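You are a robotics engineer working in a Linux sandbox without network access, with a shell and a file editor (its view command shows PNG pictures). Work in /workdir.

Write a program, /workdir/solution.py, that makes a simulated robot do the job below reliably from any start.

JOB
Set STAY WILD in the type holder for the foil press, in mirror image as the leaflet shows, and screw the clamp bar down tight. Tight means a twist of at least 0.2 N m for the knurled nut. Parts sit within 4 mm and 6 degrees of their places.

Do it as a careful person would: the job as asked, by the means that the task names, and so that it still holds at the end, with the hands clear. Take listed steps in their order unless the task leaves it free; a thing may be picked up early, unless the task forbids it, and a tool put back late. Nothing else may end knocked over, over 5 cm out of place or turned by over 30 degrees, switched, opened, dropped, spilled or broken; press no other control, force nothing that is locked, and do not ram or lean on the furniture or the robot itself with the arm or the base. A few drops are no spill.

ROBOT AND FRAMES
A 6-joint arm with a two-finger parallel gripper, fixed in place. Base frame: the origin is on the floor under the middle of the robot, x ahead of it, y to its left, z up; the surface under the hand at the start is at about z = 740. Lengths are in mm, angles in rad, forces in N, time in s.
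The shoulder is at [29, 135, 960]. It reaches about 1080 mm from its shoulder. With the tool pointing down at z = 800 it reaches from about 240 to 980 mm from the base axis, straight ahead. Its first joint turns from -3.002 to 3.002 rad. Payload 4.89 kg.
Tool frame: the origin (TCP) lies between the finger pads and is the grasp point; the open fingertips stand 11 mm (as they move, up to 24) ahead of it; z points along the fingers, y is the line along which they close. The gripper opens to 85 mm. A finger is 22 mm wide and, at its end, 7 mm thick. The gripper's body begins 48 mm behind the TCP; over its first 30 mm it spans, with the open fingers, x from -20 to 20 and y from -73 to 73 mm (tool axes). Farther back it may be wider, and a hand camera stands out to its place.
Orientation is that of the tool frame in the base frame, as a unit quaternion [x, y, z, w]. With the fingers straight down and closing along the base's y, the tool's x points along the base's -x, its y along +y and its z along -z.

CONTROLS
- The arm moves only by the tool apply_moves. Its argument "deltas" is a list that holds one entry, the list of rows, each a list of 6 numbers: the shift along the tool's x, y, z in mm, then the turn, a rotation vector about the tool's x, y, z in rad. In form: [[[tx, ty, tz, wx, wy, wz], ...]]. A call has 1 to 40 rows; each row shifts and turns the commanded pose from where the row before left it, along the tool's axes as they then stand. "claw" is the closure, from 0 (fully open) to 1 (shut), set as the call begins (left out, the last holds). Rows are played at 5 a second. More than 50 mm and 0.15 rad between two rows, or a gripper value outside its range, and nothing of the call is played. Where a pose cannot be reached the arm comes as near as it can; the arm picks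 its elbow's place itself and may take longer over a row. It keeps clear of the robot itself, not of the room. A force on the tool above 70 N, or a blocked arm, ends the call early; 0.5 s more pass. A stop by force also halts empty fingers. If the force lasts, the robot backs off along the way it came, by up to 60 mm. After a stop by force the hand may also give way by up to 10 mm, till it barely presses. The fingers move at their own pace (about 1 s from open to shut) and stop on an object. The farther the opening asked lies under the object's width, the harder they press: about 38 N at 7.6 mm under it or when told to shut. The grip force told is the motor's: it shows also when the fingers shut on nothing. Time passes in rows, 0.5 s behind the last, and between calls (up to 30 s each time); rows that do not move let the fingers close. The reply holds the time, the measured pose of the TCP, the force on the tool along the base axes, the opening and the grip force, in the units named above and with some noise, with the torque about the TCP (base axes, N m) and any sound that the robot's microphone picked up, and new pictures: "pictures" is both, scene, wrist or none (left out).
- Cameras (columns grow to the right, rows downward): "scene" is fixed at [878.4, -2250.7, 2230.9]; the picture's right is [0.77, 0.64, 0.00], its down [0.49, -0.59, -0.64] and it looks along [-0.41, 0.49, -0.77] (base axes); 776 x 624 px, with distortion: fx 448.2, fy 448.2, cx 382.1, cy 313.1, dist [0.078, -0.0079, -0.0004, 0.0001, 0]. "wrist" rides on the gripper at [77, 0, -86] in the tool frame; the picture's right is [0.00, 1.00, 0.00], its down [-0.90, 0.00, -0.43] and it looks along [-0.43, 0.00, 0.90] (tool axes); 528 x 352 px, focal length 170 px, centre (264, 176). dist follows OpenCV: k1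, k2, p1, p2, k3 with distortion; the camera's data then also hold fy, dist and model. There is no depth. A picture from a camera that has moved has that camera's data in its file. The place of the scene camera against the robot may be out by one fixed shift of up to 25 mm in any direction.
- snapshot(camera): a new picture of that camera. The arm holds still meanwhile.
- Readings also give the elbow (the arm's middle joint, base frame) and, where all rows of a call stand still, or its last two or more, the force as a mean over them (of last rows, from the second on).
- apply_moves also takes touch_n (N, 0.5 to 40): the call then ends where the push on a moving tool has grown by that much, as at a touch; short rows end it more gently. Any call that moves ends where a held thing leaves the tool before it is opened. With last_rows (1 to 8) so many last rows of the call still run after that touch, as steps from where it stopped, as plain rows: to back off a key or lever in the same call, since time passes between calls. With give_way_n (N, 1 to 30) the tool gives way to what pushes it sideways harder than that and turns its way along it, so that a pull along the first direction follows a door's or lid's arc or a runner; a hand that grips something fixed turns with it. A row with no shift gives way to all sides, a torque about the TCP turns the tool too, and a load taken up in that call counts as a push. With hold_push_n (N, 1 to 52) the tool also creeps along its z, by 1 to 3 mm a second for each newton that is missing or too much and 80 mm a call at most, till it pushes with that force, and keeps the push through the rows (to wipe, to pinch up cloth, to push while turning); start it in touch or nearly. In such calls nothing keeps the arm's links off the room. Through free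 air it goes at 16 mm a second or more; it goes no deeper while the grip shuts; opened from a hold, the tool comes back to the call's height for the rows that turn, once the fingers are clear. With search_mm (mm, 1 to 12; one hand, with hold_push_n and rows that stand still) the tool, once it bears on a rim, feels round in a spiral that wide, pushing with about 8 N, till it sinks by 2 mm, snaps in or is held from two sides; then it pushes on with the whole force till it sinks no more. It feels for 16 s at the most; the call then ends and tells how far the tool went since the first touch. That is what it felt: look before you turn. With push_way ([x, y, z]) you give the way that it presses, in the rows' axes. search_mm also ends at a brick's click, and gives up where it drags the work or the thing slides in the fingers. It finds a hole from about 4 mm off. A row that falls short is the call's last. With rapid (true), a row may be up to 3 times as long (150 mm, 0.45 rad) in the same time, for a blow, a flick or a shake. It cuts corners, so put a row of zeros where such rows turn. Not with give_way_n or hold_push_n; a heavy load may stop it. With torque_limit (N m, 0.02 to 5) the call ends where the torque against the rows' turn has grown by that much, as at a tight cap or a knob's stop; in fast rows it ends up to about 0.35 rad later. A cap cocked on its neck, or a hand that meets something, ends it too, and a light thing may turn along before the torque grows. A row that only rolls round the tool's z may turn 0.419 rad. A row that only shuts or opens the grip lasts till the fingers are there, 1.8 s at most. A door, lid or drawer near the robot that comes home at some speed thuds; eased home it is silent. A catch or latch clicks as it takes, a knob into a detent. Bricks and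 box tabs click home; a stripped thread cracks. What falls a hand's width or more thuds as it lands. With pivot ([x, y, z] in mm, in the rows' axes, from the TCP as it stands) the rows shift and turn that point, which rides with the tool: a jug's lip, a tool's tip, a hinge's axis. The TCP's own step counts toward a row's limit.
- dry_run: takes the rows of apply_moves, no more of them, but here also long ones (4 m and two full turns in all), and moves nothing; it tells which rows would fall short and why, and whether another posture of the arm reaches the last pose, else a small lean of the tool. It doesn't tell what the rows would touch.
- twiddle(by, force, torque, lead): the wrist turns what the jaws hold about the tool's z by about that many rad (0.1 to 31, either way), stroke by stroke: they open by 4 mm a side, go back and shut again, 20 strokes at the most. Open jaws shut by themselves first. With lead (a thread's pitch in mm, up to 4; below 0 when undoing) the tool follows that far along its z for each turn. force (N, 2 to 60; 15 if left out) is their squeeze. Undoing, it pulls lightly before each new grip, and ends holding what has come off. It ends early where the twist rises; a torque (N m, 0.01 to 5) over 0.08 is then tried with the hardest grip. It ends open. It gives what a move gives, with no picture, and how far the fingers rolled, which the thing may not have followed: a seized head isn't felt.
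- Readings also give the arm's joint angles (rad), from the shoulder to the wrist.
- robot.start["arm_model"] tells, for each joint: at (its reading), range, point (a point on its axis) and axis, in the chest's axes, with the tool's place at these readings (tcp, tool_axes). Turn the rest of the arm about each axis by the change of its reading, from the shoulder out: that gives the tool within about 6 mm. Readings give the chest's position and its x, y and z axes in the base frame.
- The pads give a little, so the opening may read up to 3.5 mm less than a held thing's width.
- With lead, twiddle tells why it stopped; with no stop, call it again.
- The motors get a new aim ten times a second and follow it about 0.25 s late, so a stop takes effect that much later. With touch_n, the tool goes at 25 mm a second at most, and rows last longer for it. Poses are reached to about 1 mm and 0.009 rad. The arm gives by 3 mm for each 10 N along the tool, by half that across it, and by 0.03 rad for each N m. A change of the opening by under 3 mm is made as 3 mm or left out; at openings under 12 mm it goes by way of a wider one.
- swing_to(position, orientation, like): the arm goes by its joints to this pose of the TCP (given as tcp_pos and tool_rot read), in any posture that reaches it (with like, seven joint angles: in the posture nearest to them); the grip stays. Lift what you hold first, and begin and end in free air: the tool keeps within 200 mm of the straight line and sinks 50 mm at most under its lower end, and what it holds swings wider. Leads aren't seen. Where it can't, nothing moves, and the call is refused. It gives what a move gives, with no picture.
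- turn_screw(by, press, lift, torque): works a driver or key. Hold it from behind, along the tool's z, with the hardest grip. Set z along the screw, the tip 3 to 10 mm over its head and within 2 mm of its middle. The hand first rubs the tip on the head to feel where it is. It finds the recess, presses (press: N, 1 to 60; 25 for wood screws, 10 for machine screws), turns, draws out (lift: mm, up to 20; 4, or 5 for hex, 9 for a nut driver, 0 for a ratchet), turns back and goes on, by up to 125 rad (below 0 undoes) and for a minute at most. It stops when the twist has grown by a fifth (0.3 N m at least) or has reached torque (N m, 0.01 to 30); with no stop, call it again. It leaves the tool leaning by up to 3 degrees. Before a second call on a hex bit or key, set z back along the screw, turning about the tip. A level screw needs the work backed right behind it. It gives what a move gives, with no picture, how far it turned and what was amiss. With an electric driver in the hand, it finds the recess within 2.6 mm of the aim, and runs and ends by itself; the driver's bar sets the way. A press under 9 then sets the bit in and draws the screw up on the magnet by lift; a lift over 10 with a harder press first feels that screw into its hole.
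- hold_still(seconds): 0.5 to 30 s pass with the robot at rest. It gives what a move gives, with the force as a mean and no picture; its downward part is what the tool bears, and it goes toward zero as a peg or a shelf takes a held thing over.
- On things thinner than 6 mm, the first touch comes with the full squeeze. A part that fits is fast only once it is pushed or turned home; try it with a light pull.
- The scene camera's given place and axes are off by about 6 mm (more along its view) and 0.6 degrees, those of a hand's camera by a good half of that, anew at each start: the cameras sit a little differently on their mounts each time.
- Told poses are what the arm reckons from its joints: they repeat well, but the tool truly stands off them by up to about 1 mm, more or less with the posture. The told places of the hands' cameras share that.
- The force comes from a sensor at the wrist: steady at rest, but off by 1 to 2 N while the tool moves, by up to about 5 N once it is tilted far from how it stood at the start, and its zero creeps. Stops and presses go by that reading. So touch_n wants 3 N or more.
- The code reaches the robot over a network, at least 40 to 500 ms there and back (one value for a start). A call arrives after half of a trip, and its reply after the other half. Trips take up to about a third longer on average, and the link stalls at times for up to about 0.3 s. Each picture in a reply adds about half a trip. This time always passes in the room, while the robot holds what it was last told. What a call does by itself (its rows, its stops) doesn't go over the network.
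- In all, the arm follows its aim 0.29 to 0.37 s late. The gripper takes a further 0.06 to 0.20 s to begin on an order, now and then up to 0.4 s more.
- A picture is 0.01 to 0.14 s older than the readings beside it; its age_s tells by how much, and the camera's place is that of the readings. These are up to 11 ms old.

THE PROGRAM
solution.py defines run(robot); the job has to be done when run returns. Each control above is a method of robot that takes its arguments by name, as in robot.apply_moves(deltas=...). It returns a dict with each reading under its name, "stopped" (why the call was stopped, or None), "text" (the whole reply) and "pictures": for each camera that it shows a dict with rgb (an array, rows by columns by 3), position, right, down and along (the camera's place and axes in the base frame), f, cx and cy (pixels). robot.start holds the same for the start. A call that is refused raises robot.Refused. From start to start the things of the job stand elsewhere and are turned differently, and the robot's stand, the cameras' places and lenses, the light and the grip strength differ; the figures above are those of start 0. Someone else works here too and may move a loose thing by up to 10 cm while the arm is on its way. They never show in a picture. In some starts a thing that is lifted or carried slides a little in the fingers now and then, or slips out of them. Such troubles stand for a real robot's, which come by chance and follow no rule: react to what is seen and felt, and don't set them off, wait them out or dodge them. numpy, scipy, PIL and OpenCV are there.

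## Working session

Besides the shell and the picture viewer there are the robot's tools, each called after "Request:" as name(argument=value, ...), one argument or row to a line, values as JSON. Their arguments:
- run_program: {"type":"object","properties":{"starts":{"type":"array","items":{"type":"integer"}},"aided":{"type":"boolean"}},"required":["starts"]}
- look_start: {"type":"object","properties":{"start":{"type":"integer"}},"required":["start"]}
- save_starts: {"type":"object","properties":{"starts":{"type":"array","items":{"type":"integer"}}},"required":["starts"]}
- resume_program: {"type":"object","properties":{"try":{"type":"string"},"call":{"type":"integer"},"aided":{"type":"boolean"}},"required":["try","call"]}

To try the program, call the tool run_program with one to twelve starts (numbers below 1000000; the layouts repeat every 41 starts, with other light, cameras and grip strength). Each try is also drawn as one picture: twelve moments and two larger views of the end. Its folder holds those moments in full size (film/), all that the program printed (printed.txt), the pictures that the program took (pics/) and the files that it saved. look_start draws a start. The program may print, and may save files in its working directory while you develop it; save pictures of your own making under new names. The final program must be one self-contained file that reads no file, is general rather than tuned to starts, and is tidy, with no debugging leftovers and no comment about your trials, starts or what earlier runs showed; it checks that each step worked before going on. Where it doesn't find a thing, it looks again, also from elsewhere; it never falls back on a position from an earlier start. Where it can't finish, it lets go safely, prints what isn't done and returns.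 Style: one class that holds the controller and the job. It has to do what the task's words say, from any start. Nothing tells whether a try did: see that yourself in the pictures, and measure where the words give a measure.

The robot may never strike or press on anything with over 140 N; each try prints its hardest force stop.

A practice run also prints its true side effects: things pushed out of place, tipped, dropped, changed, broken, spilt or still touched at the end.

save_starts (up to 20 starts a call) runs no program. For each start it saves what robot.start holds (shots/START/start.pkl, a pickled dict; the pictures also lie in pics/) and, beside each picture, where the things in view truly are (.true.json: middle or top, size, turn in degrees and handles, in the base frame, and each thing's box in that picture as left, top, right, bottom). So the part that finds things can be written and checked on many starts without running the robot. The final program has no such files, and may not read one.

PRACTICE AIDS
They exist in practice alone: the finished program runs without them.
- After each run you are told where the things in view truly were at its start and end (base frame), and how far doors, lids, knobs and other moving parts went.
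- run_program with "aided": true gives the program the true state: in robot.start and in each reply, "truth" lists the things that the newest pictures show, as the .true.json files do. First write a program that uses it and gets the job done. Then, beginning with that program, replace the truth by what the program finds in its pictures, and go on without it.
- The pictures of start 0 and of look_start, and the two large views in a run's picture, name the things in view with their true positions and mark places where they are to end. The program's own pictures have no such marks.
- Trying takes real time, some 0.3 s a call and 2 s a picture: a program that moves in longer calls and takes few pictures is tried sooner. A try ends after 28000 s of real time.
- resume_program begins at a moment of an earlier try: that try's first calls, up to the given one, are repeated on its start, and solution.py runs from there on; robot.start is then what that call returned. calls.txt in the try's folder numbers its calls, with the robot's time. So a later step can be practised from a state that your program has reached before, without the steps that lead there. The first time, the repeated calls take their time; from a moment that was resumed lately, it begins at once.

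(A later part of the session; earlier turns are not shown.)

```bash
cd /workdir/dev && cat src/c_core.py src/d_survey.py
```

```text
class TypeSetter:
    """The controller and the job."""

    def __init__(self, robot):
        self.robot = robot
        self.shoulder = np.add(robot.start['chest position'], robot.start['arm_model']['point'][0])
        self.white = np.zeros(len(CHANNELS))
        self.furniture = [make_part(TABLE_TOP, shift(z=TABLE), 'table')]
        self.holder, self.holder_pictures = None, []
        self.first_survey = None
        self.parts = []
        self.done = []
        self.bumps = []
        self.held = self.in_doubt = None
        self.read(robot.start)
        shot = robot.start['pictures']['wrist']
        axes = Rotation.from_matrix(np.stack([shot['right'], shot['down'], shot['along']], 1))
        self.mount = self.told_mount = inverse(self.tool) @ shift(*shot['position']) @ turn(*axes.as_rotvec())
        self.lens = SimpleNamespace(f=shot['f'], centre=np.array([shot['cx'], shot['cy']]) - 0.5,
                                    size=shot['rgb'].shape[:2])

    # ------------------------------------------------------------ moving

    def read(self, reply):
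        self.reply = reply
        self.tool = shift(*reply['tcp_pos']) @ turn(*Rotation.from_quat(reply['tool_rot']).as_rotvec())
        self.opening = reply['grip_width']

    def wrist_of(self, tool):
        """For poses of the tool: the first joint's angle, the wrist's middle link, and its end from the shoulder."""
        along = tool[..., :3, 2]
        wrist = tool[..., :3, 3] - 242 * along - self.shoulder
        swing = np.arctan2(wrist[..., 1], wrist[..., 0]) - np.arcsin(134 / np.maximum(length(wrist[..., :2]), 134))
        link = unit(np.cross(along, heading(swing + np.pi / 2)))
        return swing, link, wrist - 100 * link

    def posture(self, tool):
        """For poses of the tool: the first joint's angle, the reach that is left, and the last joint's angle."""
        across, along = tool[..., :3, 0], tool[..., :3, 2]
        swing, link, forearm_end = self.wrist_of(tool)
        slack = 817 - np.hypot((forearm_end * heading(swing)).sum(-1), forearm_end[..., 2])
        roll = np.arctan2((np.cross(across, link) * along).sum(-1), -(link * across).sum(-1))
        return swing, slack, roll

    def reachable(self, tool, spare=4.0):
        _, slack, roll = self.posture(tool)
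        return (slack > spare) & (np.abs(roll) < 2.95)

    def leaned(self, tool, pivot, most):
        """The tool leaned outwards about a point by as little as brings it within reach."""
        for angle in np.arange(0, most + 0.005, 0.01):
            pose = swung(tool, pivot, angle * heading(self.bearing(pivot) - np.pi / 2))
            if self.posture(pose)[1] > 4.5:
                break
        return pose

    def bearing(self, point):
        return np.arctan2(point[1] - self.shoulder[1], point[0] - self.shoulder[0])

    def line(self, start, end, step):
        """Poses on a straight way, which rolls the hand the way round that its last joint allows."""
        (swing, _, roll), (end_swing, _, end_roll) = self.posture(start), self.posture(end)
        spin = end_roll - roll - (end_swing - swing)
        lean = twist(end @ inverse(start @ turn(z=spin)))[3:]
        way = end[:3, 3] - start[:3, 3]
        count = int(np.ceil(max(length(way) / step, (abs(spin) + length(lean)) / 0.14, 1e-3)))
        return [placed(turn(*lean * share) @ start @ turn(z=spin * share), start[:3, 3] + share * way)
                for share in np.arange(1, count + 1) / count]

    def move(self, *stops, step=45.0, opening=None, look=False, **options):
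        """Moves through some poses and eases into the last. Returns a picture from there if asked to look."""
        poses = [self.tool]
        for stop in stops:
            poses += self.line(poses[-1], stop, step)
        rows = [twist(inverse(a) @ b) for a, b in zip(poses, poses[1:])]
        if rows and (length(rows[-1][:3]) > 6 or length(rows[-1][3:]) > 0.03):
            poses[-1:-1] = [poses[-2] @ untwist(rows[-1] * share) for share in (0.6, 0.87, 0.97)]
            rows = [twist(inverse(a) @ b) for a, b in zip(poses, poses[1:])]
        rows = [row.tolist() for row in rows] + [[0.0] * 6] * (look or not rows)
        if opening is not None:
            options['claw'] = float(np.clip(1 - opening / FULL_OPENING, 0, 1))
        for first in range(0, len(rows), 40):
            pictures = 'wrist' if look and first + 40 >= len(rows) else 'none'
            self.read(self.robot.apply_moves(deltas=[rows[first:first + 40]], pictures=pictures, **options))
            if self.held and self.opening < self.held.width - 4:
                raise Mishap('the part slipped out of the fingers')
            if self.reply['stopped'] and 'touch_n' not in options:
                raise Mishap(self.reply['stopped'])
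            if self.reply['stopped']:
                break
        return self.picture() if look else None

    def feel(self, target, step=4.0, force=4.0, **options):
        """Moves slowly to a pose, and tells whether something was touched on the way."""
        self.move(target, step=step, touch_n=force, **options)
        return bool(self.reply['stopped'])

    # ------------------------------------------------------------ keeping clear

    def set_parts(self):
        """The parts that are in their places."""
        return [make_part(shape_of(name), self.places_for(name)[0], name) for name in self.done]

    def obstacles(self, but=None):
        fixtures = [self.holder, make_part(STUDS, self.holder.pose, 'studs')] if self.holder else []
        return self.furniture + fixtures + self.set_parts() + [part for part in self.parts if part is not but]

    @staticmethod
    def clearance(balls, obstacles, enough=20.0):
        """The least gap between balls (x, y, z, radius) and obstacles, beyond the obstacles' margins."""
        gap = enough
        for part in obstacles:
            centres, boxes = carry(inverse(part.pose), balls[:, :3]), part.shape.boxes
            bounds = np.array([[boxes[:, 0].min(0), boxes[:, 1].max(0)]])
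            near = box_distance(centres, bounds) - balls[:, 3] - part.shape.margin < gap
            if near.any():
                gap = min(gap, (box_distance(centres[near], boxes) - balls[near, 3]).min() - part.shape.margin)
        return gap

    def swept(self, tools, opening, load=None):
        """The hand at some poses, with its load and the end of the forearm, as balls in the base frame."""
        balls = hand_balls(round(opening))
        if load:
            balls = np.vstack([balls, np.c_[carry(load.pose, load.shape.points), np.zeros(len(load.shape.points))]])
        centres = carry(np.array(tools), balls[:, :3]).reshape(-1, 3)
        swing, _, forearm_end = self.wrist_of(np.array(tools))
        joints = np.vstack([self.shoulder + forearm_end - side * heading(swing + np.pi / 2) for side in (0, 67, 134)])
        return np.vstack([np.c_[centres, np.tile(balls[:, 3], len(tools))], np.c_[joints, np.full(len(joints), 65)]])

    def route(self, target, opening):
        """Stops on the way to a pose that keep the hand and its load clear of everything known."""
        def aside(tool, height, pull):
            inwards = -pull * heading(self.bearing(tool[:3, 3]))
            return shift(*inwards + max(0, height - tool[2, 3]) * UP) @ tool

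        def gap(tools):
            return self.clearance(self.swept(tools, opening, self.held), obstacles)

        obstacles, ends = self.obstacles(), (self.tool, target)
        wanted = min(8, gap([self.tool]) - 1, gap([target]) - 1)
        low, top = sorted((self.tool[2, 3], target[2, 3]))
        best = None
        for rise, pull in sorted(itertools.product((low - top, 0, 25, 60, 110, 170), (0, 40, 100, 180)),
                                 key=lambda way: max(way[0], -1) + 0.5 * way[1]):
            stops = [aside(end, top + rise, pull) for end in ends]
            stops = [stop for stop in stops if min(apart(stop, end)[0] for end in ends) > 1] + [target]
            tools = [tool for start, end in zip([self.tool] + stops, stops) for tool in self.line(start, end, 12)]
            merit = min(gap(tools) - wanted, self.posture(np.array(tools))[1].min())
            if best is None or merit > best[0]:
                best = merit, stops
            if merit >= 0:
                break
        return best[1]

    def travel(self, target, opening=None, look=False):
        """Goes to a pose in free air by a clear route."""
        widest = max(self.opening, opening or 0)
        if opening is not None and self.clearance(self.swept([self.tool], widest), self.obstacles()) < 0:
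            self.move(shift(z=40) @ self.tool)
        return self.move(*self.route(target, widest), opening=opening, look=look)

    # ------------------------------------------------------------ seeing

    def picture(self):
        """A picture from where the hand is."""
        if 'wrist' not in (self.reply.get('pictures') or {}):
            self.read(self.robot.apply_moves(deltas=[[[0.0] * 6]], pictures='wrist'))
        return SimpleNamespace(rgb=self.reply['pictures']['wrist']['rgb'].astype(np.float32), tool=self.tool,
                               free=free_pixels(self.lens, self.mount, self.opening))

    def camera(self, picture):
        return picture.tool @ self.mount

    def colours(self, rgb):
        """The colour channels along the first axis, with the table's grey as zero."""
        return np.moveaxis(channels_of(rgb) - self.white, -1, 0).astype(np.float32)

    @staticmethod
    def unhidden(eye, points, covers):
        """Which points no part hides from the eye."""
        seen = np.ones(len(points), bool)
        for part in covers:
            local = carry(inverse(part.pose), np.vstack([eye, points]))
            seen &= ray_entry(local[0], local[1:] - local[0], part.shape.boxes + [[0.15], [-0.15]]).min(1) > 1
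        return seen

    def measure_edges(self, picture, part, reach, covers, creases):
        """Seeks a part's edges in a picture, up to reach pixels from where its pose puts them.

        Each row tells for one point of an edge: the miss, its weight, whether it is on a mark or on
        a crease, and how it changes with the part's pose and with the camera's mount.
        """
        shape, camera = part.shape, self.camera(picture)
        view = inverse(camera) @ part.pose
        eye = inverse(view)[:3, 3]
        points = carry(view, shape.points)
        pixels = project(self.lens, points)
        marked = shape.rises.any(1)
        zoom = np.clip(0.85 * self.lens.f / np.maximum(np.median(points[:, 2]), 20), 1, 3)
        index = np.flatnonzero((points[:, 2] > 20) & (sample(picture.free, pixels) > 3 + zoom * reach / 2)
                               & facing(shape, eye))
        index = index[self.unhidden(camera[:3, 3], carry(part.pose, shape.points[index]), [part, *covers])]
        points, pixels, marked = points[index], pixels[index], marked[index]
        along = unit(project(self.lens, points + 0.1 * shape.tangents[index] @ view[:3, :3].T) - pixels)
        normals = along[:, ::-1] * (1, -1)

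        def coloured(at):
            rays = np.c_[(at - self.lens.centre) / self.lens.f, np.ones(len(at))] @ view[:3, :3]
            entry = ray_entry(eye, rays, shape.boxes)
            return 1.0 * (np.isfinite(entry.min(1)) & (entry.argmin(1) < shape.coloured))

        rises = project(self.lens, points + 0.1 * shape.rises[index] @ view[:3, :3].T) - pixels
        sides = np.where(marked, np.sign((rises * normals).sum(1)),
                         coloured(pixels + 0.3 * normals) - coloured(pixels - 0.3 * normals))
        sides *= shape.channels[index] != ANY
        use = (sides != 0) | marked | creases
        if not use.any():
            return np.zeros((0, 16))
        index, points, pixels, along, normals, sides, marked = (
            values[use] for values in (index, points, pixels, along, normals, sides, marked))

        offsets = np.arange(-reach - 1.5, reach + 1.6, 0.5)
        probes = pixels[:, None] + zoom * offsets[:, None] * normals[:, None]
        profiles = sum(sample(picture.rgb, probes + side * along[:, None]) for side in (-0.6, 0.6)) / 2
        contrast = length(profiles[:, 4:] - profiles[:, :-4]) / (profiles.mean((1, 2)) + 20)[:, None]
        levels = (np.log(profiles + 6) * CHANNELS[shape.channels[index], None]).sum(-1) * sides[:, None]
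        signed = np.sqrt(contrast * np.maximum(levels[:, 4:] - levels[:, :-4], 0))
        response = np.where(sides[:, None] != 0, signed, 0.6 * contrast)
        before, here, after = response[:, :-2], response[:, 1:-1], response[:, 2:]
        offsets = offsets[3:-3]
        crests = here * (here >= before) * (here > after)
        best = np.arange(len(index)), (crests * np.exp(-0.7 * (offsets / reach) ** 2)).argmax(1)
        bend = np.minimum(before[best] - 2 * here[best] + after[best], -1e-6)
        misses = offsets[best[1]] + np.clip(0.25 * (before[best] - after[best]) / bend, -0.25, 0.25)
        slopes = np.c_[normals, -(normals * points[:, :2]).sum(1) / points[:, 2]] * self.lens.f / points[:, 2:] / zoom
        turned = slopes @ view[:3, :3]
        return np.c_[misses, ramp(crests[best], 0.05, 0.25), marked, (sides == 0) & ~marked,
                     turned, np.cross(shape.points[index], turned), -slopes, -np.cross(points, slopes)]

    def fit_together(self, sightings, reaches, covers=(), creases=False, calibrate=False):
        """Parts with their poses fitted to pictures, and with the share of their edges that these bear out.

        A sighting is (part, pictures, give). To calibrate, the camera's mount is fitted too.
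        """
        parts, views, gives = zip(*sightings)
        fits = [make_part(part.shape, part.pose, part.name) for part in parts]
        gives += (MOUNT_GIVE if calibrate else FIXED,)
        stiffness = block_diag(*[np.linalg.inv(give @ give.T) for give in gives])
        for reach in reaches:
            found = [np.vstack([self.measure_edges(picture, fit, reach, covers, creases) for picture in pictures]
                               + [np.zeros((0, 16))]) for fit, pictures in zip(fits, views)]
            owners = np.repeat(np.arange(len(fits)), [len(edges) for edges in found])
            misses, weights, marked, crease, *slopes = np.vstack(found).T
            slopes = np.vstack([np.multiply(slopes[:6], owners == k) for k in range(len(fits))] + slopes[6:]).T
            strayed = np.concatenate([twist(inverse(part.pose) @ fit.pose) for part, fit in zip(parts, fits)]
                                     + [twist(inverse(self.told_mount) @ self.mount) * calibrate])
            step = np.zeros(len(stiffness))
            for _ in range(3):
                trust = weights * (1 - 0.7 * crease) / (1 + (3 * (misses - slopes @ step) / reach) ** 2)
                step = np.linalg.solve(slopes.T * trust @ slopes + stiffness,
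                                       slopes.T @ (trust * misses) - stiffness @ strayed)
            if calibrate:
                self.mount = self.mount @ untwist(step[-6:])
            agree = weights * np.exp(-((misses - slopes @ step) / 0.9) ** 2)
            for k, fit in enumerate(fits):
                fit.pose = fit.pose @ untwist(step[6 * k:6 * k + 6])
                kinds = [(owners == k) & kind for kind in (crease == 0, marked == 1, crease == 1)]
                shares = [agree[kind].sum() / (kind.sum() + 3) for kind in kinds]
                fit.support, fit.mark_support, fit.crease_support = shares
                fit.count = kinds[0].sum()
        return fits

    def fit(self, part, pictures, give, reaches=(4, 2.5, 1.5, 1.5), **options):
        return self.fit_together([(part, pictures, give)], reaches, **options)[0]

    # ------------------------------------------------------------ mapping the table

    def overlook(self, bearing, radius, height):
        """A picture of the table, taken at a bearing and a radius from the arm's first joint."""
        camera = pointing_down(bearing + np.pi) @ turn(y=-0.25) @ self.mount
        position = self.shoulder * (1, 1, 0) + radius * heading(bearing) + (TABLE + height) * UP
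        return self.travel(placed(camera, position) @ inverse(self.mount), FULL_OPENING, look=True)

    def map_frame(self, bearing):
        return shift(*self.shoulder[:2], TABLE) @ turn(z=bearing) @ shift(300, -MAP_SIZE[0] * MAP_PIXEL / 2)

    def top_view(self, pictures, frame, height, slant=1.7, prepare=None):
        """The median of pictures that are laid flat onto a level some height above the table."""
        rows, columns = np.indices(MAP_SIZE) * MAP_PIXEL
        grid = carry(frame, np.dstack([columns, rows, np.full(MAP_SIZE, height)])).astype(np.float32)
        layers = []
        for picture in pictures:
            camera = self.camera(picture).astype(np.float32)
            rays = grid - camera[:3, 3]
            points = rays @ camera[:3, :3]
            pixels = project(self.lens, points)
            layer = sample(picture.rgb, pixels)
            layer = prepare(layer) if prepare else layer
            layer[(sample(picture.free, pixels) < 7) | (length(rays[..., :2]) > -slant * rays[..., 2])] = np.nan
            layers.append(layer)
        layers = np.sort(layers, 0)
        middle = np.maximum(np.isfinite(layers).sum(0, keepdims=True) - 1, 0) // 2
        return np.nan_to_num(np.take_along_axis(layers, middle, 0)[0])

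    def match_rail(self, pictures, bearing):
        frame = self.map_frame(bearing)
        red = ramp(self.colours(self.top_view(pictures, frame, RAIL_TOP, slant=2.5))[RED], 0.35, 0.7)
        for part in self.furniture:
            if part.shape is LEAFLET:
                paint_out(red, inverse(frame) @ part.pose @ shift(y=400), 260, 400)
        flanks = np.vstack([patch(-130, 130, 11, 21), patch(-130, 130, -21, -11)])
        ends = np.vstack([patch(138, 165, -5, 5), patch(-165, -138, -5, 5)])
        return match_pattern(frame, [(red, patch(-128, 128, -3, 3), 1), (red, flanks, -1), (red, ends, -0.5)], True)

    def find_rail(self):
        """Looks round until the holder's red rail lies ahead, and returns the rail's pose."""
        first = self.bearing(self.tool[:3, 3])
        for offset in (0, 0.6, -0.6, 1.2, -1.2, 1.8, -1.8):
            bearing = np.clip(first + offset, -2.4, 2.4)
            for _ in range(3):
                rail, score = self.match_rail([self.overlook(bearing, 540, 420)], bearing)
                if score < 0.4:
                    break
                if score > 0.75 and abs(self.bearing(rail[:3, 3]) - bearing) < 0.3:
                    return rail
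                bearing = self.bearing(rail[:3, 3])
        raise RuntimeError('the type holder was not found')

    def look_round(self, point):
        """Pictures from above a point, with the hand turned all ways."""
        bearing = self.bearing(point)
        poses = [placed(pointing_down(bearing + np.pi + roll), point - 40 * heading(bearing) + (95, 150)[k % 2] * UP)
                 for k, roll in enumerate(np.radians((-155, -100, -40, 40, 100, 155)))]
        return [self.travel(pose, FULL_OPENING, look=True) for pose in poses
                if self.clearance(self.swept([pose], FULL_OPENING), self.furniture) > 0]

    def find_holder(self):
        """Finds the holder, on that side of the rail where its other edges show, and calibrates the camera on it."""
        for _ in range(3):
            rail = self.find_rail()
            pictures = [self.picture(), *self.look_round(rail[:3, 3])]
            sides = [self.fit(side, pictures, LEVEL, (9, 6, 4, 2.5, 1.5), calibrate=True) for side in holders_at(rail)]
            sides = [self.fit(side, pictures, FIXED, (1.5,), creases=True) for side in sides]
            holder = max(sides, key=lambda side: side.crease_support)
            holder = self.fit(holder, pictures, LEVEL, (2, 1.5, 1.5), calibrate=True)
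            if holder.support > 0.6:
                self.holder, self.holder_pictures = holder, pictures
                return
            self.mount = self.told_mount
        raise RuntimeError('the type holder could not be measured')

    def follow_holder(self):
        """Finds the holder again after it has been moved, with whatever is in it."""
        before = self.holder.pose
        for _ in range(3):
            middle = self.holder.pose[:3, 3]
            pictures = self.look_round(middle + 20 * UP)
            rail, score = self.match_rail(pictures, self.bearing(middle))
            if score > 0.5:
                rail[2, 3] = before[2, 3]
                self.holder = min(holders_at(rail), key=lambda side: apart(side.pose, before)[1])
                self.holder = self.fit(self.holder, pictures, LEVEL, (9, 6, 4, 2.5, 1.5), covers=self.set_parts())
                self.note('follow', score, self.holder.support, self.holder.count, twist(inverse(before) @ self.holder.pose))
                if self.holder.support > 0.55 and length(self.holder.pose[:3, 3] - middle) < 20:
                    self.holder_pictures = pictures
                    return
        raise RuntimeError('the type holder was not found again')

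    def match_furniture(self, pictures, frame):
        """The boards, the leaflet and the tote, as far as they show."""
        low, middle, high = (self.colours(self.top_view(pictures, frame, z)) for z in (BOARD_HEIGHT, 26, 58))
        found = []
        wood = ramp(low[BRASS], 0.12, 0.24) + ramp(low[BLUE], 0.3, 0.5)
        around = np.array([point for point in patch(-144, 144, -114, 114, 3) if (np.abs(point) > (132, 102)).any()])
        within = np.array([point for point in patch(-128, 128, -98, 98, 3) if (np.abs(point) > (116, 86)).any()])
        for _ in range(2):
            pose, score = match_pattern(frame, [(wood, within, 1), (wood, around, -1)], True)
            if score > 0.55:
                found.append(self.fit(make_part(BOARD, pose, 'board'), pictures, LEVEL, (3, 2, 1.5)))
                paint_out(wood, inverse(frame) @ pose, 125, 95)

        def stripe(start, end, half):
            lines = [np.linspace(start, end, 60) + (0, side) for side in (-half, 0, half)]
            return np.vstack(lines) * (1, np.sin(LEAFLET_LEAN))

        red, blue = ramp(middle[RED], 0.3, 0.7), ramp(high[BLUE], 0.3, 0.7)
        pose, score = match_pattern(frame, [
            (red, stripe((8, 30.5), (192, 30.5), 3), 0.3), (red, stripe((-184, 53), (-28, 26), 3), 0.2),
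            (blue, stripe((9, 65.5), (192, 65.5), 7), 0.3), (blue, stripe((-176, 80), (-26, 55), 6), 0.2),
            (red, patch(-20, 2, 8, 22), -0.1), (red, patch(198, 220, 8, 22), -0.1)])
        if score > 0.28:
            found.append(make_part(LEAFLET, pose @ turn(x=np.pi / 2 - LEAFLET_LEAN), 'leaflet'))
        self.note('leaflet', score)

        edges = ramp(self.top_view(pictures, frame, TOTE_HEIGHT, 2.2, edge_strength)[..., 0], 0.01, 0.06)
        cloth = ramp(np.maximum(high[BRASS] - 0.45, -high[RED] - 0.08), 0, 0.15)

        def rim(grow):
            sides = [patch(x, x + 0.1, -200, 200) for x in (-122 - grow, 122 + grow)]
            return np.vstack(sides + [patch(-95, 95, y, y + 0.1) for y in (-227 - grow, 227 + grow)])

        pose, score = match_pattern(frame, [(edges, rim(0), 1), (edges, rim(7), -0.5), (edges, rim(-7), -0.5),
                                            (cloth, patch(-100, 100, -200, 200, 5), 0.7), (cloth, rim(12), -0.7)], True)
        self.note('tote', score)
        if score > 0.3:
            found.append(make_part(TOTE, pose, 'tote'))
        return found

    def note(self, *words):
        pass
```

```bash
cd /workdir/dev && cat src/e_spots.py src/f_ident.py
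```

```text
    def on_open_table(self, point):
        """Whether a point is within reach and not on the leaflet or in the tote."""
        tall = [part for part in self.furniture if part.shape is TOTE or part.shape is LEAFLET]
        return (330 < length(point[:2] - self.shoulder[:2]) < 1100
                and self.clearance(np.array([[*point[:2], TABLE + 15, 0]]), tall) > 0)

    @staticmethod
    def depth_along(eye, rays, parts):
        """How far rays run from the eye before they meet one of some parts, in lengths of the ray."""
        depths = [ray_entry(carry(inverse(part.pose), eye[None])[0], rays @ part.pose[:3, :3], part.shape.boxes).min(1)
                  for part in parts]
        return np.min(depths + [np.full(len(rays), np.inf)], 0)

    def ground(self, point):
        """The height of the table, board, holder or set part under a point."""
        above = np.r_[point[:2], TABLE + 100]
        bases = [part for part in self.furniture if part.name in ('table', 'board')] + [self.holder]
        return above[2] - self.depth_along(above, -UP[None], bases + self.set_parts())[0]

    def spots(self, frame, score, floor):
        """The places on the open table where a map peaks."""
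        points = [carry(frame, np.r_[peak * MAP_PIXEL, 0][None])[0] for peak in peaks(score, floor, 13)]
        return [np.r_[point[:2], self.ground(point)] for point in points if self.on_open_table(point)]

    def block_spots(self, frame, colours):
        """Places with brass that is not part of the line as set so far."""
        brass = ramp(colours[BRASS], 0.5, 0.75)
        for part in self.set_parts():
            if part.name in WIDTH:
                paint_out(brass, inverse(frame) @ part.pose, WIDTH[part.name] / 2 + 2, 24)
        return self.spots(frame, cv2.GaussianBlur(brass, (0, 0), 3.5), 0.3)

    def nut_spots(self, pictures, frame, colours):
        """Grey places that lie on wood, have a dark hole or have newly gained edges, the likeliest for a nut first."""
        radii = length(np.moveaxis(np.indices((23, 23)) - 11, 0, -1)) * MAP_PIXEL

        def mean(layer, inner, outer):
            kernel = ((radii >= inner) & (radii < outer)).astype(np.float32)
            return cv2.filter2D(layer, -1, kernel / kernel.sum())

        grey = 1 - ramp(np.abs(colours[[RED, BRASS, BLUE]]).max(0), 0.12, 0.3)
        wood = ramp(colours[BRASS], 0.12, 0.24)
        hole = ramp(mean(colours[BRIGHT], 6, 10) - mean(colours[BRIGHT], 0, 3), 0, 0.25)
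        edges, first_edges = (ramp(self.top_view(views, frame, 18, prepare=edge_strength)[..., 0], 0.005, 0.04)
                              for views in (pictures, self.first_survey))
        signs = mean(wood, 15, 21) + 0.5 * hole + 0.5 * mean(edges, 0, 14)
        fresh = np.maximum(mean(edges - first_edges, 0, 14), 0)
        return self.spots(frame, mean(grey, 0, 10) * signs + 2.5 * ramp(mean(grey, 0, 14), 0.3, 0.7) * fresh, 0.8)

    @staticmethod
    def bar_spot(frame, colours):
        """The level pose on the table that fits a long blue strip best."""
        blue = ramp(colours[BLUE], 0.35, 0.7)
        flanks = np.vstack([patch(-126, 126, 17, 27), patch(-126, 126, -27, -17)])
        ends = np.vstack([patch(130, 145, -12, 12), patch(-145, -130, -12, 12)])
        pattern = [(blue, patch(-124, 124, -10, 10), 1), (blue, flanks, -1), (blue, ends, -0.5)]
        return match_pattern(frame, pattern, True)[0]

    def survey(self, swing, reach):
        """Maps the table from a fan of views, which may be swung round and moved outwards.

        Returns where blocks and nuts seem to lie, and the bar's pose.
        """
        bearing = self.bearing(self.holder.pose[:3, 3])
        side = np.copysign(1, self.bearing(self.tool[:3, 3]) - bearing)
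        fan = [(offset, 540, 420) for offset in np.linspace(0.9, -0.9, 6)]
        fan += [(offset, 660, 280) for offset in np.linspace(-0.72, 0.72, 7)]
        pictures = [self.overlook(bearing + side * offset + swing, radius + reach, height)
                    for offset, radius, height in fan]
        self.first_survey = self.first_survey or pictures

        frame = self.map_frame(bearing)
        top = self.top_view(pictures, frame, 22)
        beside = np.vstack([patch(-130, 130, 45, 70), patch(-130, 130, -70, -45)])
        beside = carry(inverse(frame) @ self.holder.pose, np.insert(beside, 2, 0, axis=1))
        self.white = np.median(channels_of(sample(top, beside[:, :2] / MAP_PIXEL)), 0)
        self.furniture[1:] = max(self.match_furniture(pictures, frame), self.furniture[1:], key=len)
        colours = self.colours(top)
        return self.block_spots(frame, colours), self.nut_spots(pictures, frame, colours), self.bar_spot(frame, colours)

    # ------------------------------------------------------------ close looks

    def shows(self, picture, point):
        """Whether a picture shows a point and its surroundings closely, and from above."""
        camera = self.camera(picture)
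        ray = camera[:3, 3] - point
        pixel = project(self.lens, carry(inverse(camera), point[None]))
        return (length(ray) < 215 and ray[2] > 0.72 * length(ray) and sample(picture.free, pixel)[0] > 26
                and self.unhidden(camera[:3, 3], point[None], self.furniture)[0])

    def look_closely(self, point, pictures, count=3):
        """Pictures of a point from different sides: some from a list, and new ones, which join the list."""
        bearing = self.bearing(point)
        lens_free = free_pixels(self.lens, self.mount, FULL_OPENING)
        offsets = np.vstack([ring(radius, 8, start=bearing, end=bearing + 2 * np.pi) for radius in (35, 75)])
        cameras = []
        for roll, lean, height in itertools.product((0, 0.9, -0.9, 1.8, -1.8, 2.7, -2.7), (0, 0.25, 0.5), (140, 175)):
            camera = turn(z=bearing) @ turn(y=-lean) @ pointing_down(np.pi + roll) @ self.mount
            cameras += [placed(camera, point + (*offset, height)) for offset in offsets]
        views = [SimpleNamespace(tool=camera @ inverse(self.mount), free=lens_free) for camera in cameras]
        views = [view for view in views if self.reachable(view.tool, 12) and self.shows(view, point)]

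        def direction(view):
            return unit(self.camera(view)[:3, 3] - point)

        def novelty(view, others):
            return min([length(direction(view) - direction(other)) for other in others] + [0.65])

        def cost(view):
            distance, angle = apart(self.tool, view.tool)
            remoteness = length(self.camera(view)[:3, 3] - point)
            return distance / 400 + angle / 2 + remoteness / 100 - 5 * novelty(view, good)

        good = []
        for picture in reversed(pictures):
            if self.shows(picture, point) and novelty(picture, good) > 0.3:
                good.append(picture)
        obstacles = self.obstacles()
        while len(good) < count and views:
            views.sort(key=cost)
            while views and self.clearance(self.swept([views[0].tool], FULL_OPENING), obstacles) < 6:
                views.pop(0)
            if views:
                pictures.append(self.travel(views.pop(0).tool, FULL_OPENING, look=True))
                good.append(pictures[-1])
        return good[:count + 1]

    # ------------------------------------------------------------ telling what lies where

    def outline_planes(self, picture, point):
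        """Planes (normal, offset) through the camera that touch the patch of brass seen near a point."""
        camera = self.camera(picture)
        rows, columns = np.indices(self.lens.size)
        rays = unit(np.dstack([(np.dstack([columns, rows]) - self.lens.centre) / self.lens.f, np.ones(rows.shape)]))
        miss = length(np.cross(rays, carry(inverse(camera), point[None])[0]))
        near = miss < 48
        in_line = np.zeros(self.lens.size, bool)
        in_line[near] = self.depth_along(camera[:3, 3], rays[near] @ camera[:3, :3].T, self.set_parts()) < np.inf
        free = np.minimum(picture.free, cv2.distanceTransform(np.uint8(~in_line), cv2.DIST_L2, 3))
        brass = (self.colours(picture.rgb)[BRASS] > 0.47) & (free > 3) & near
        _, labels = cv2.connectedComponents(brass.astype(np.uint8))
        votes = np.bincount(labels.ravel(), (brass * np.exp(-(miss / 14) ** 2)).ravel())
        if votes.max() < 15:
            return np.zeros((0, 4))
        inside = labels == votes.argmax()
        ahead = unit(rays[inside].mean(0))
        right = unit(np.cross((0, 1, 0), ahead))
        sideways = ring(1, 16) @ np.array([right, np.cross(ahead, right)])
        slopes = rays[inside] @ sideways.T / (rays[inside] @ ahead)[:, None]
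        whole = ((free > 5) & (miss < 46))[inside][slopes.argmax(0)]
        normals = unit(sideways - slopes.max(0)[:, None] * ahead)[whole] @ camera[:3, :3].T
        return np.c_[normals, normals @ camera[:3, 3]]

    def block_guesses(self, planes, point, letter, firmness):
        """Poses that make a block touch its outline's planes, each with its misfit; firmness keeps them level."""
        shape = block_shape(letter)
        face = [(x, y, BLOCK_HEIGHT) for x in shape.boxes[0, :, 0] * 0.6 for y in (-15, 7)]
        corners = np.vstack([list(itertools.product(*box.T)) for box in shape.boxes] + [face]) - shape.middle
        yaws = np.arange(12) * np.pi / 6
        turns = Rotation.from_matrix([(turn(z=yaw) @ lie)[:3, :3] for lie in shape.lies for yaw in yaws])
        places, strayed = np.tile(point, (len(turns), 1)), np.zeros((len(turns), 6))
        stiffness = np.array([1e-4, 1e-4, 1e-3, firmness, firmness, 3])
        for tolerance in (8, 5, 3, 2, 1.5, 1.5):
            spokes = corners @ turns.as_matrix().transpose(0, 2, 1)
            touching = np.take_along_axis(spokes, (planes[:, :3] @ spokes.transpose(0, 2, 1)).argmax(2)[..., None], 1)
            misses = planes[:, 3] - ((touching + places[:, None]) * planes[:, :3]).sum(-1)
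            slopes = np.dstack([np.broadcast_to(planes[:, :3], touching.shape), np.cross(touching, planes[:, :3])])
            weighted = slopes.transpose(0, 2, 1) / (1 + (misses[:, None] / tolerance) ** 2)
            steps = np.linalg.solve(weighted @ slopes + np.diag(stiffness),
                                    weighted @ misses[..., None] - (stiffness * strayed)[..., None])[..., 0]
            places, turns, strayed = places + steps[:, :3], Rotation.from_rotvec(steps[:, 3:]) * turns, strayed + steps
        lowest = places[:, 2] + spokes[..., 2].min(1)
        afloat = lowest - np.clip(lowest, TABLE - 2, max(self.ground(point), TABLE + BOARD_HEIGHT) + 2)
        oddness = np.repeat([0, 0.1, 0.1, 0.25, 0.25, 0.25], len(yaws))
        misfits = np.log1p((misses / 1.2) ** 2).mean(1) + oddness + 0.01 * afloat ** 2
        guesses = []
        for k in np.argsort(misfits)[:20]:
            pose = shift(*places[k]) @ turn(*turns[k].as_rotvec()) @ shift(*-shape.middle)
            if all(apart(pose, guess.pose)[1] > 0.25 for _, guess in guesses):
                guesses.append((misfits[k], make_part(shape, pose, letter)))
        return guesses[:3]

    def fit_resting(self, part, pictures):
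        """Fits a block that lies at rest on level ground, unless the pictures show that it leans."""
        loose = self.fit(part, pictures, LOOSE, (5, 3, 2, 1.5))
        flat = min(loose, part, key=lambda fit: length(settling(fit)))
        flat = make_part(flat.shape, swung(flat.pose, middle_of(flat), settling(flat)), flat.name)
        flat = self.fit(flat, pictures, sliding_give(flat.pose[2, :3], 10), (5, 3, 2, 1.5))
        return loose if length(settling(loose)) > 0.14 and loose.support > flat.support + 0.03 else flat

    def fit_lying(self, name, points, pictures, turns):
        """The best fit of a part that lies in any of its ways, with its middle over one of some points."""
        shape, fits = shape_of(name), []
        for lie, point in itertools.product(shape.lies, points):
            alike = shape is NUT and abs(lie[2, 2]) > 0.99
            for yaw in np.arange(1 if alike else turns) * 2 * np.pi / turns:
                guess = make_part(shape, turn(z=yaw) @ lie @ shift(*-shape.middle), name)
                guess.pose = shift(*point[:2], point[2] - lowest_of(guess)) @ guess.pose
                fits.append(self.fit(guess, pictures, sliding_give(lie[2, :3], 2), (6, 4, 2.5, 1.5)))
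        return max(fits, key=lambda fit: fit.count * (fit.support - shape.plain))

    def letters_left(self):
        return [letter for letter in LINE if letter not in self.done]

    def read_block(self, point, pictures, thorough=False):
        """For each letter that is left the best fit of its block to what lies at a point, with the evidence for it."""
        def weigh(fit, misfit):
            afloat = np.abs(lowest_of(fit) - np.array([TABLE, TABLE + BOARD_HEIGHT, self.ground(point)])).min()
            fit.evidence = (fit.count * (fit.support - 0.35) / len(pictures) - 20 * misfit
                            + 30 * max(fit.mark_support - 0.5, 0) - 3 * max(afloat - 1, 0))
            best[fit.name] = max(fit, best.get(fit.name, fit), key=lambda other: other.evidence)

        planes = np.vstack([self.outline_planes(picture, point) for picture in pictures] + [np.zeros((0, 4))])
        if len(planes) < 20:
            return {}
        guesses = [guess for letter in self.letters_left() for firmness in (40, 4000)
                   for guess in self.block_guesses(planes, point, letter, firmness)]
        least, closest = min(guesses, key=lambda guess: guess[0])
        best = {}
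        for misfit, guess in guesses:
            if misfit < least + 0.6:
                weigh(self.fit_resting(guess, pictures), misfit - least)
        if thorough:
            middle = middle_of(closest)
            for letter in self.letters_left():
                weigh(self.fit_lying(letter, [np.r_[middle[:2], self.ground(middle)]], pictures, 18), 0.1)
        return best

    def read_nut(self, point, pictures):
        """The nut that lies at a point, if there is one. Where that is unclear, it is looked at from more sides."""
        points = [np.r_[point[:2] + offset, self.ground(point)] for offset in [(0, 0), *ring(6, 5), *ring(12, 9)]]
        for count in (3, 5):
            views = self.look_closely(points[0] + 12 * UP, pictures, count)
            nut = self.fit_lying('nut', points, views, 12)
            if not 0.27 < nut.support < 0.48:
                break
        loose = self.fit(nut, views, LOOSE, (5, 3, 2, 1.5))
        self.note('nut', len(views), point, nut.pose[:3, 3], np.degrees(np.arccos(min(1, nut.pose[2, 2]))), nut.support, nut.count, 'loose', np.degrees(np.arccos(min(1, loose.pose[2, 2]))), loose.support)
        if loose.support > nut.support + 0.05 and loose.pose[:3, 2] @ nut.pose[:3, 2] < np.cos(0.27):
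            nut = loose
        nut.pose = nut.pose @ turn(z=np.arctan2(nut.pose[2, 1], nut.pose[2, 0]))
        return nut if nut.support > 0.3 else None

    def read_bar(self, pose, heights=(0, 8, 16, 30)):
        """The bar that lies at about a pose, or at one of some heights above it, if there is one."""
        ends = carry(pose, np.array([(-100, 0, 8 + np.mean(heights)), (100, 0, 8 + np.mean(heights))]))
        pictures = [picture for end in ends for picture in self.look_closely(end, [], 2)]
        guesses = [make_part(BAR, shift(z=height) @ pose, 'bar') for height in heights]
        fits = [self.fit(guess, pictures, UNROLLED, (9, 6, 4, 2.5, 1.5)) for guess in guesses]
        bar = max(fits, key=lambda fit: fit.support)
        self.note('bar', bar.pose[:3, 3], bar.pose[2, :2], bar.support, bar.mark_support)
        return bar if bar.support > 0.4 else None

    def known(self, name):
        """The loose parts that are known and would do for a step."""
        return [part for part in self.parts if part.name and part.shape is shape_of(name)]

    def occupied(self, point, distance):
        """Whether a known loose part or a nut on its stud lies within a distance of a point, seen from above."""
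        parts = self.parts + [part for part in self.set_parts() if part.shape is NUT]
        return any(length((middle_of(part) - point)[:2]) < distance for part in parts)

    def forget(self, part):
        self.parts = [other for other in self.parts if other is not part]

    def add_block(self, point, pictures):
        """Reads the block at a point, and gives each loose block the letter that suits it best, all considered."""
        for count in (3, 5):
            readings = self.read_block(point, self.look_closely(point, pictures, count), thorough=count > 3)
            best = max(readings.values(), key=lambda fit: fit.evidence, default=None)
            self.note('block', count, point, *[f'{f.name}:{f.evidence:.0f}/{np.degrees(np.arccos(min(1, f.pose[2, 2]))):.0f}' for f in sorted(readings.values(), key=lambda f: -f.evidence)[:3]])
            if best and best.evidence > 18:
                break
        if best is None or best.evidence < 4:
            return
        letters = self.letters_left()
        self.parts.append(make_part(best.shape, best.pose))
        self.parts[-1].readings = readings
        blocks = [part for part in self.parts if hasattr(part, 'readings')]
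        evidence = [[block.readings[letter].evidence if letter in block.readings else -50 for letter in letters]
                    for block in blocks]
        chosen = dict(zip(*linear_sum_assignment(np.array(evidence), maximize=True)))
        for k, block in enumerate(blocks):
            fit = block.readings.get(letters[chosen[k]]) if k in chosen else None
            if fit is None:
                block.name = None
            elif fit.name != block.name:
                block.shape, block.pose, block.name = fit.shape, fit.pose, fit.name

    def recalibrate(self, readings, pictures):
        """Refines the camera's mount, and the holder with it, on blocks whose letters read clearly."""
        fits = [max(reading.values(), key=lambda fit: fit.evidence) for reading in readings if reading]
        sightings = [(fit, [picture for picture in pictures if self.shows(picture, middle_of(fit))], LOOSE)
                     for fit in fits if fit.mark_support > 0.5 and upright(fit)]
        sightings = [sighting for sighting in sightings if sighting[1]]
        self.holder = self.fit_together([(self.holder, self.holder_pictures, sliding_give(UP, 1.0)), *sightings],
                                        (3, 2.5, 2, 1.5, 1.5), calibrate=True)[0]
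        self.note('recal', len(sightings), self.holder.pose[:3, 3], self.holder.support, twist(inverse(self.told_mount) @ self.mount) * [1, 1, 1, 100, 100, 100])

    def find_nuts(self, spots, pictures):
        """Looks at one spot after the other until the missing nuts are plainly seen, and keeps the likeliest."""
        missing = sum(name not in self.done for name in NUTS) - len(self.known(NUTS[0]))
        solids = [part for part in self.obstacles() if part.shape is not STUDS]
        found = []
        for spot in spots:
            if sum(nut.support > 0.36 for nut in found) < missing and not self.occupied(spot, 24):
                nut = self.read_nut(spot, pictures)
                if (nut and not self.occupied(middle_of(nut), 18)
                        and self.clearance(np.array([[*middle_of(nut), 4]]), solids) > 0):
                    found.append(nut)
                    self.parts.append(nut)
        for nut in sorted(found, key=lambda nut: -nut.support)[missing:]:
            self.forget(nut)

    def take_stock(self, swing, reach):
        """Maps the table, forgets the loose parts that are gone, and looks closely at what is new."""
        block_spots, nut_spots, bar_pose = self.survey(swing, reach)
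        for part in self.parts:
            spots = [bar_pose[:3, 3]] if part.shape is BAR else nut_spots if part.shape is NUT else block_spots
            if part.name is None or not any(length((middle_of(part) - spot)[:2]) < 22 for spot in spots):
                self.forget(part)
        block_spots = [spot for spot in block_spots if self.letters_left() and not self.occupied(spot, 22)]
        block_spots.sort(key=lambda spot: abs(self.bearing(spot) - self.bearing(self.tool[:3, 3])))
        lumps = [make_part(LUMP, shift(*spot)) for spot in block_spots + nut_spots[:2]]
        self.parts += lumps
        pictures = []
        views = [(spot + 12 * UP, self.look_closely(spot + 12 * UP, pictures)) for spot in block_spots]
        if len(views) > 4:
            self.recalibrate([self.read_block(*view) for view in views], pictures)
        for point, _ in views:
            self.add_block(point, pictures)
        for lump in lumps:
            self.forget(lump)
        self.find_nuts(nut_spots[:16 if 'bar' in self.done else 4], pictures)
        if 'bar' not in self.done and not self.known('bar'):
            self.parts += filter(None, [self.read_bar(bar_pose)])
        self.note('stock', *[f'{p.name}{middle_of(p).round().astype(int)}/{np.degrees(np.arccos(min(1, p.pose[2, 2]))):.0f}' for p in self.parts])

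    def search(self, name):
        """Takes stock, each time from other viewpoints and in the end afresh, until a part for a step is known."""
        for attempt, (swing, reach) in enumerate([(0, 0), (0.15, -80), (-0.15, 50), (0, -150)]):
            if attempt == 2:
                self.parts = []
            self.take_stock(swing, reach)
            if self.known(name):
                return
        raise RuntimeError(f'{name} was not found')
```

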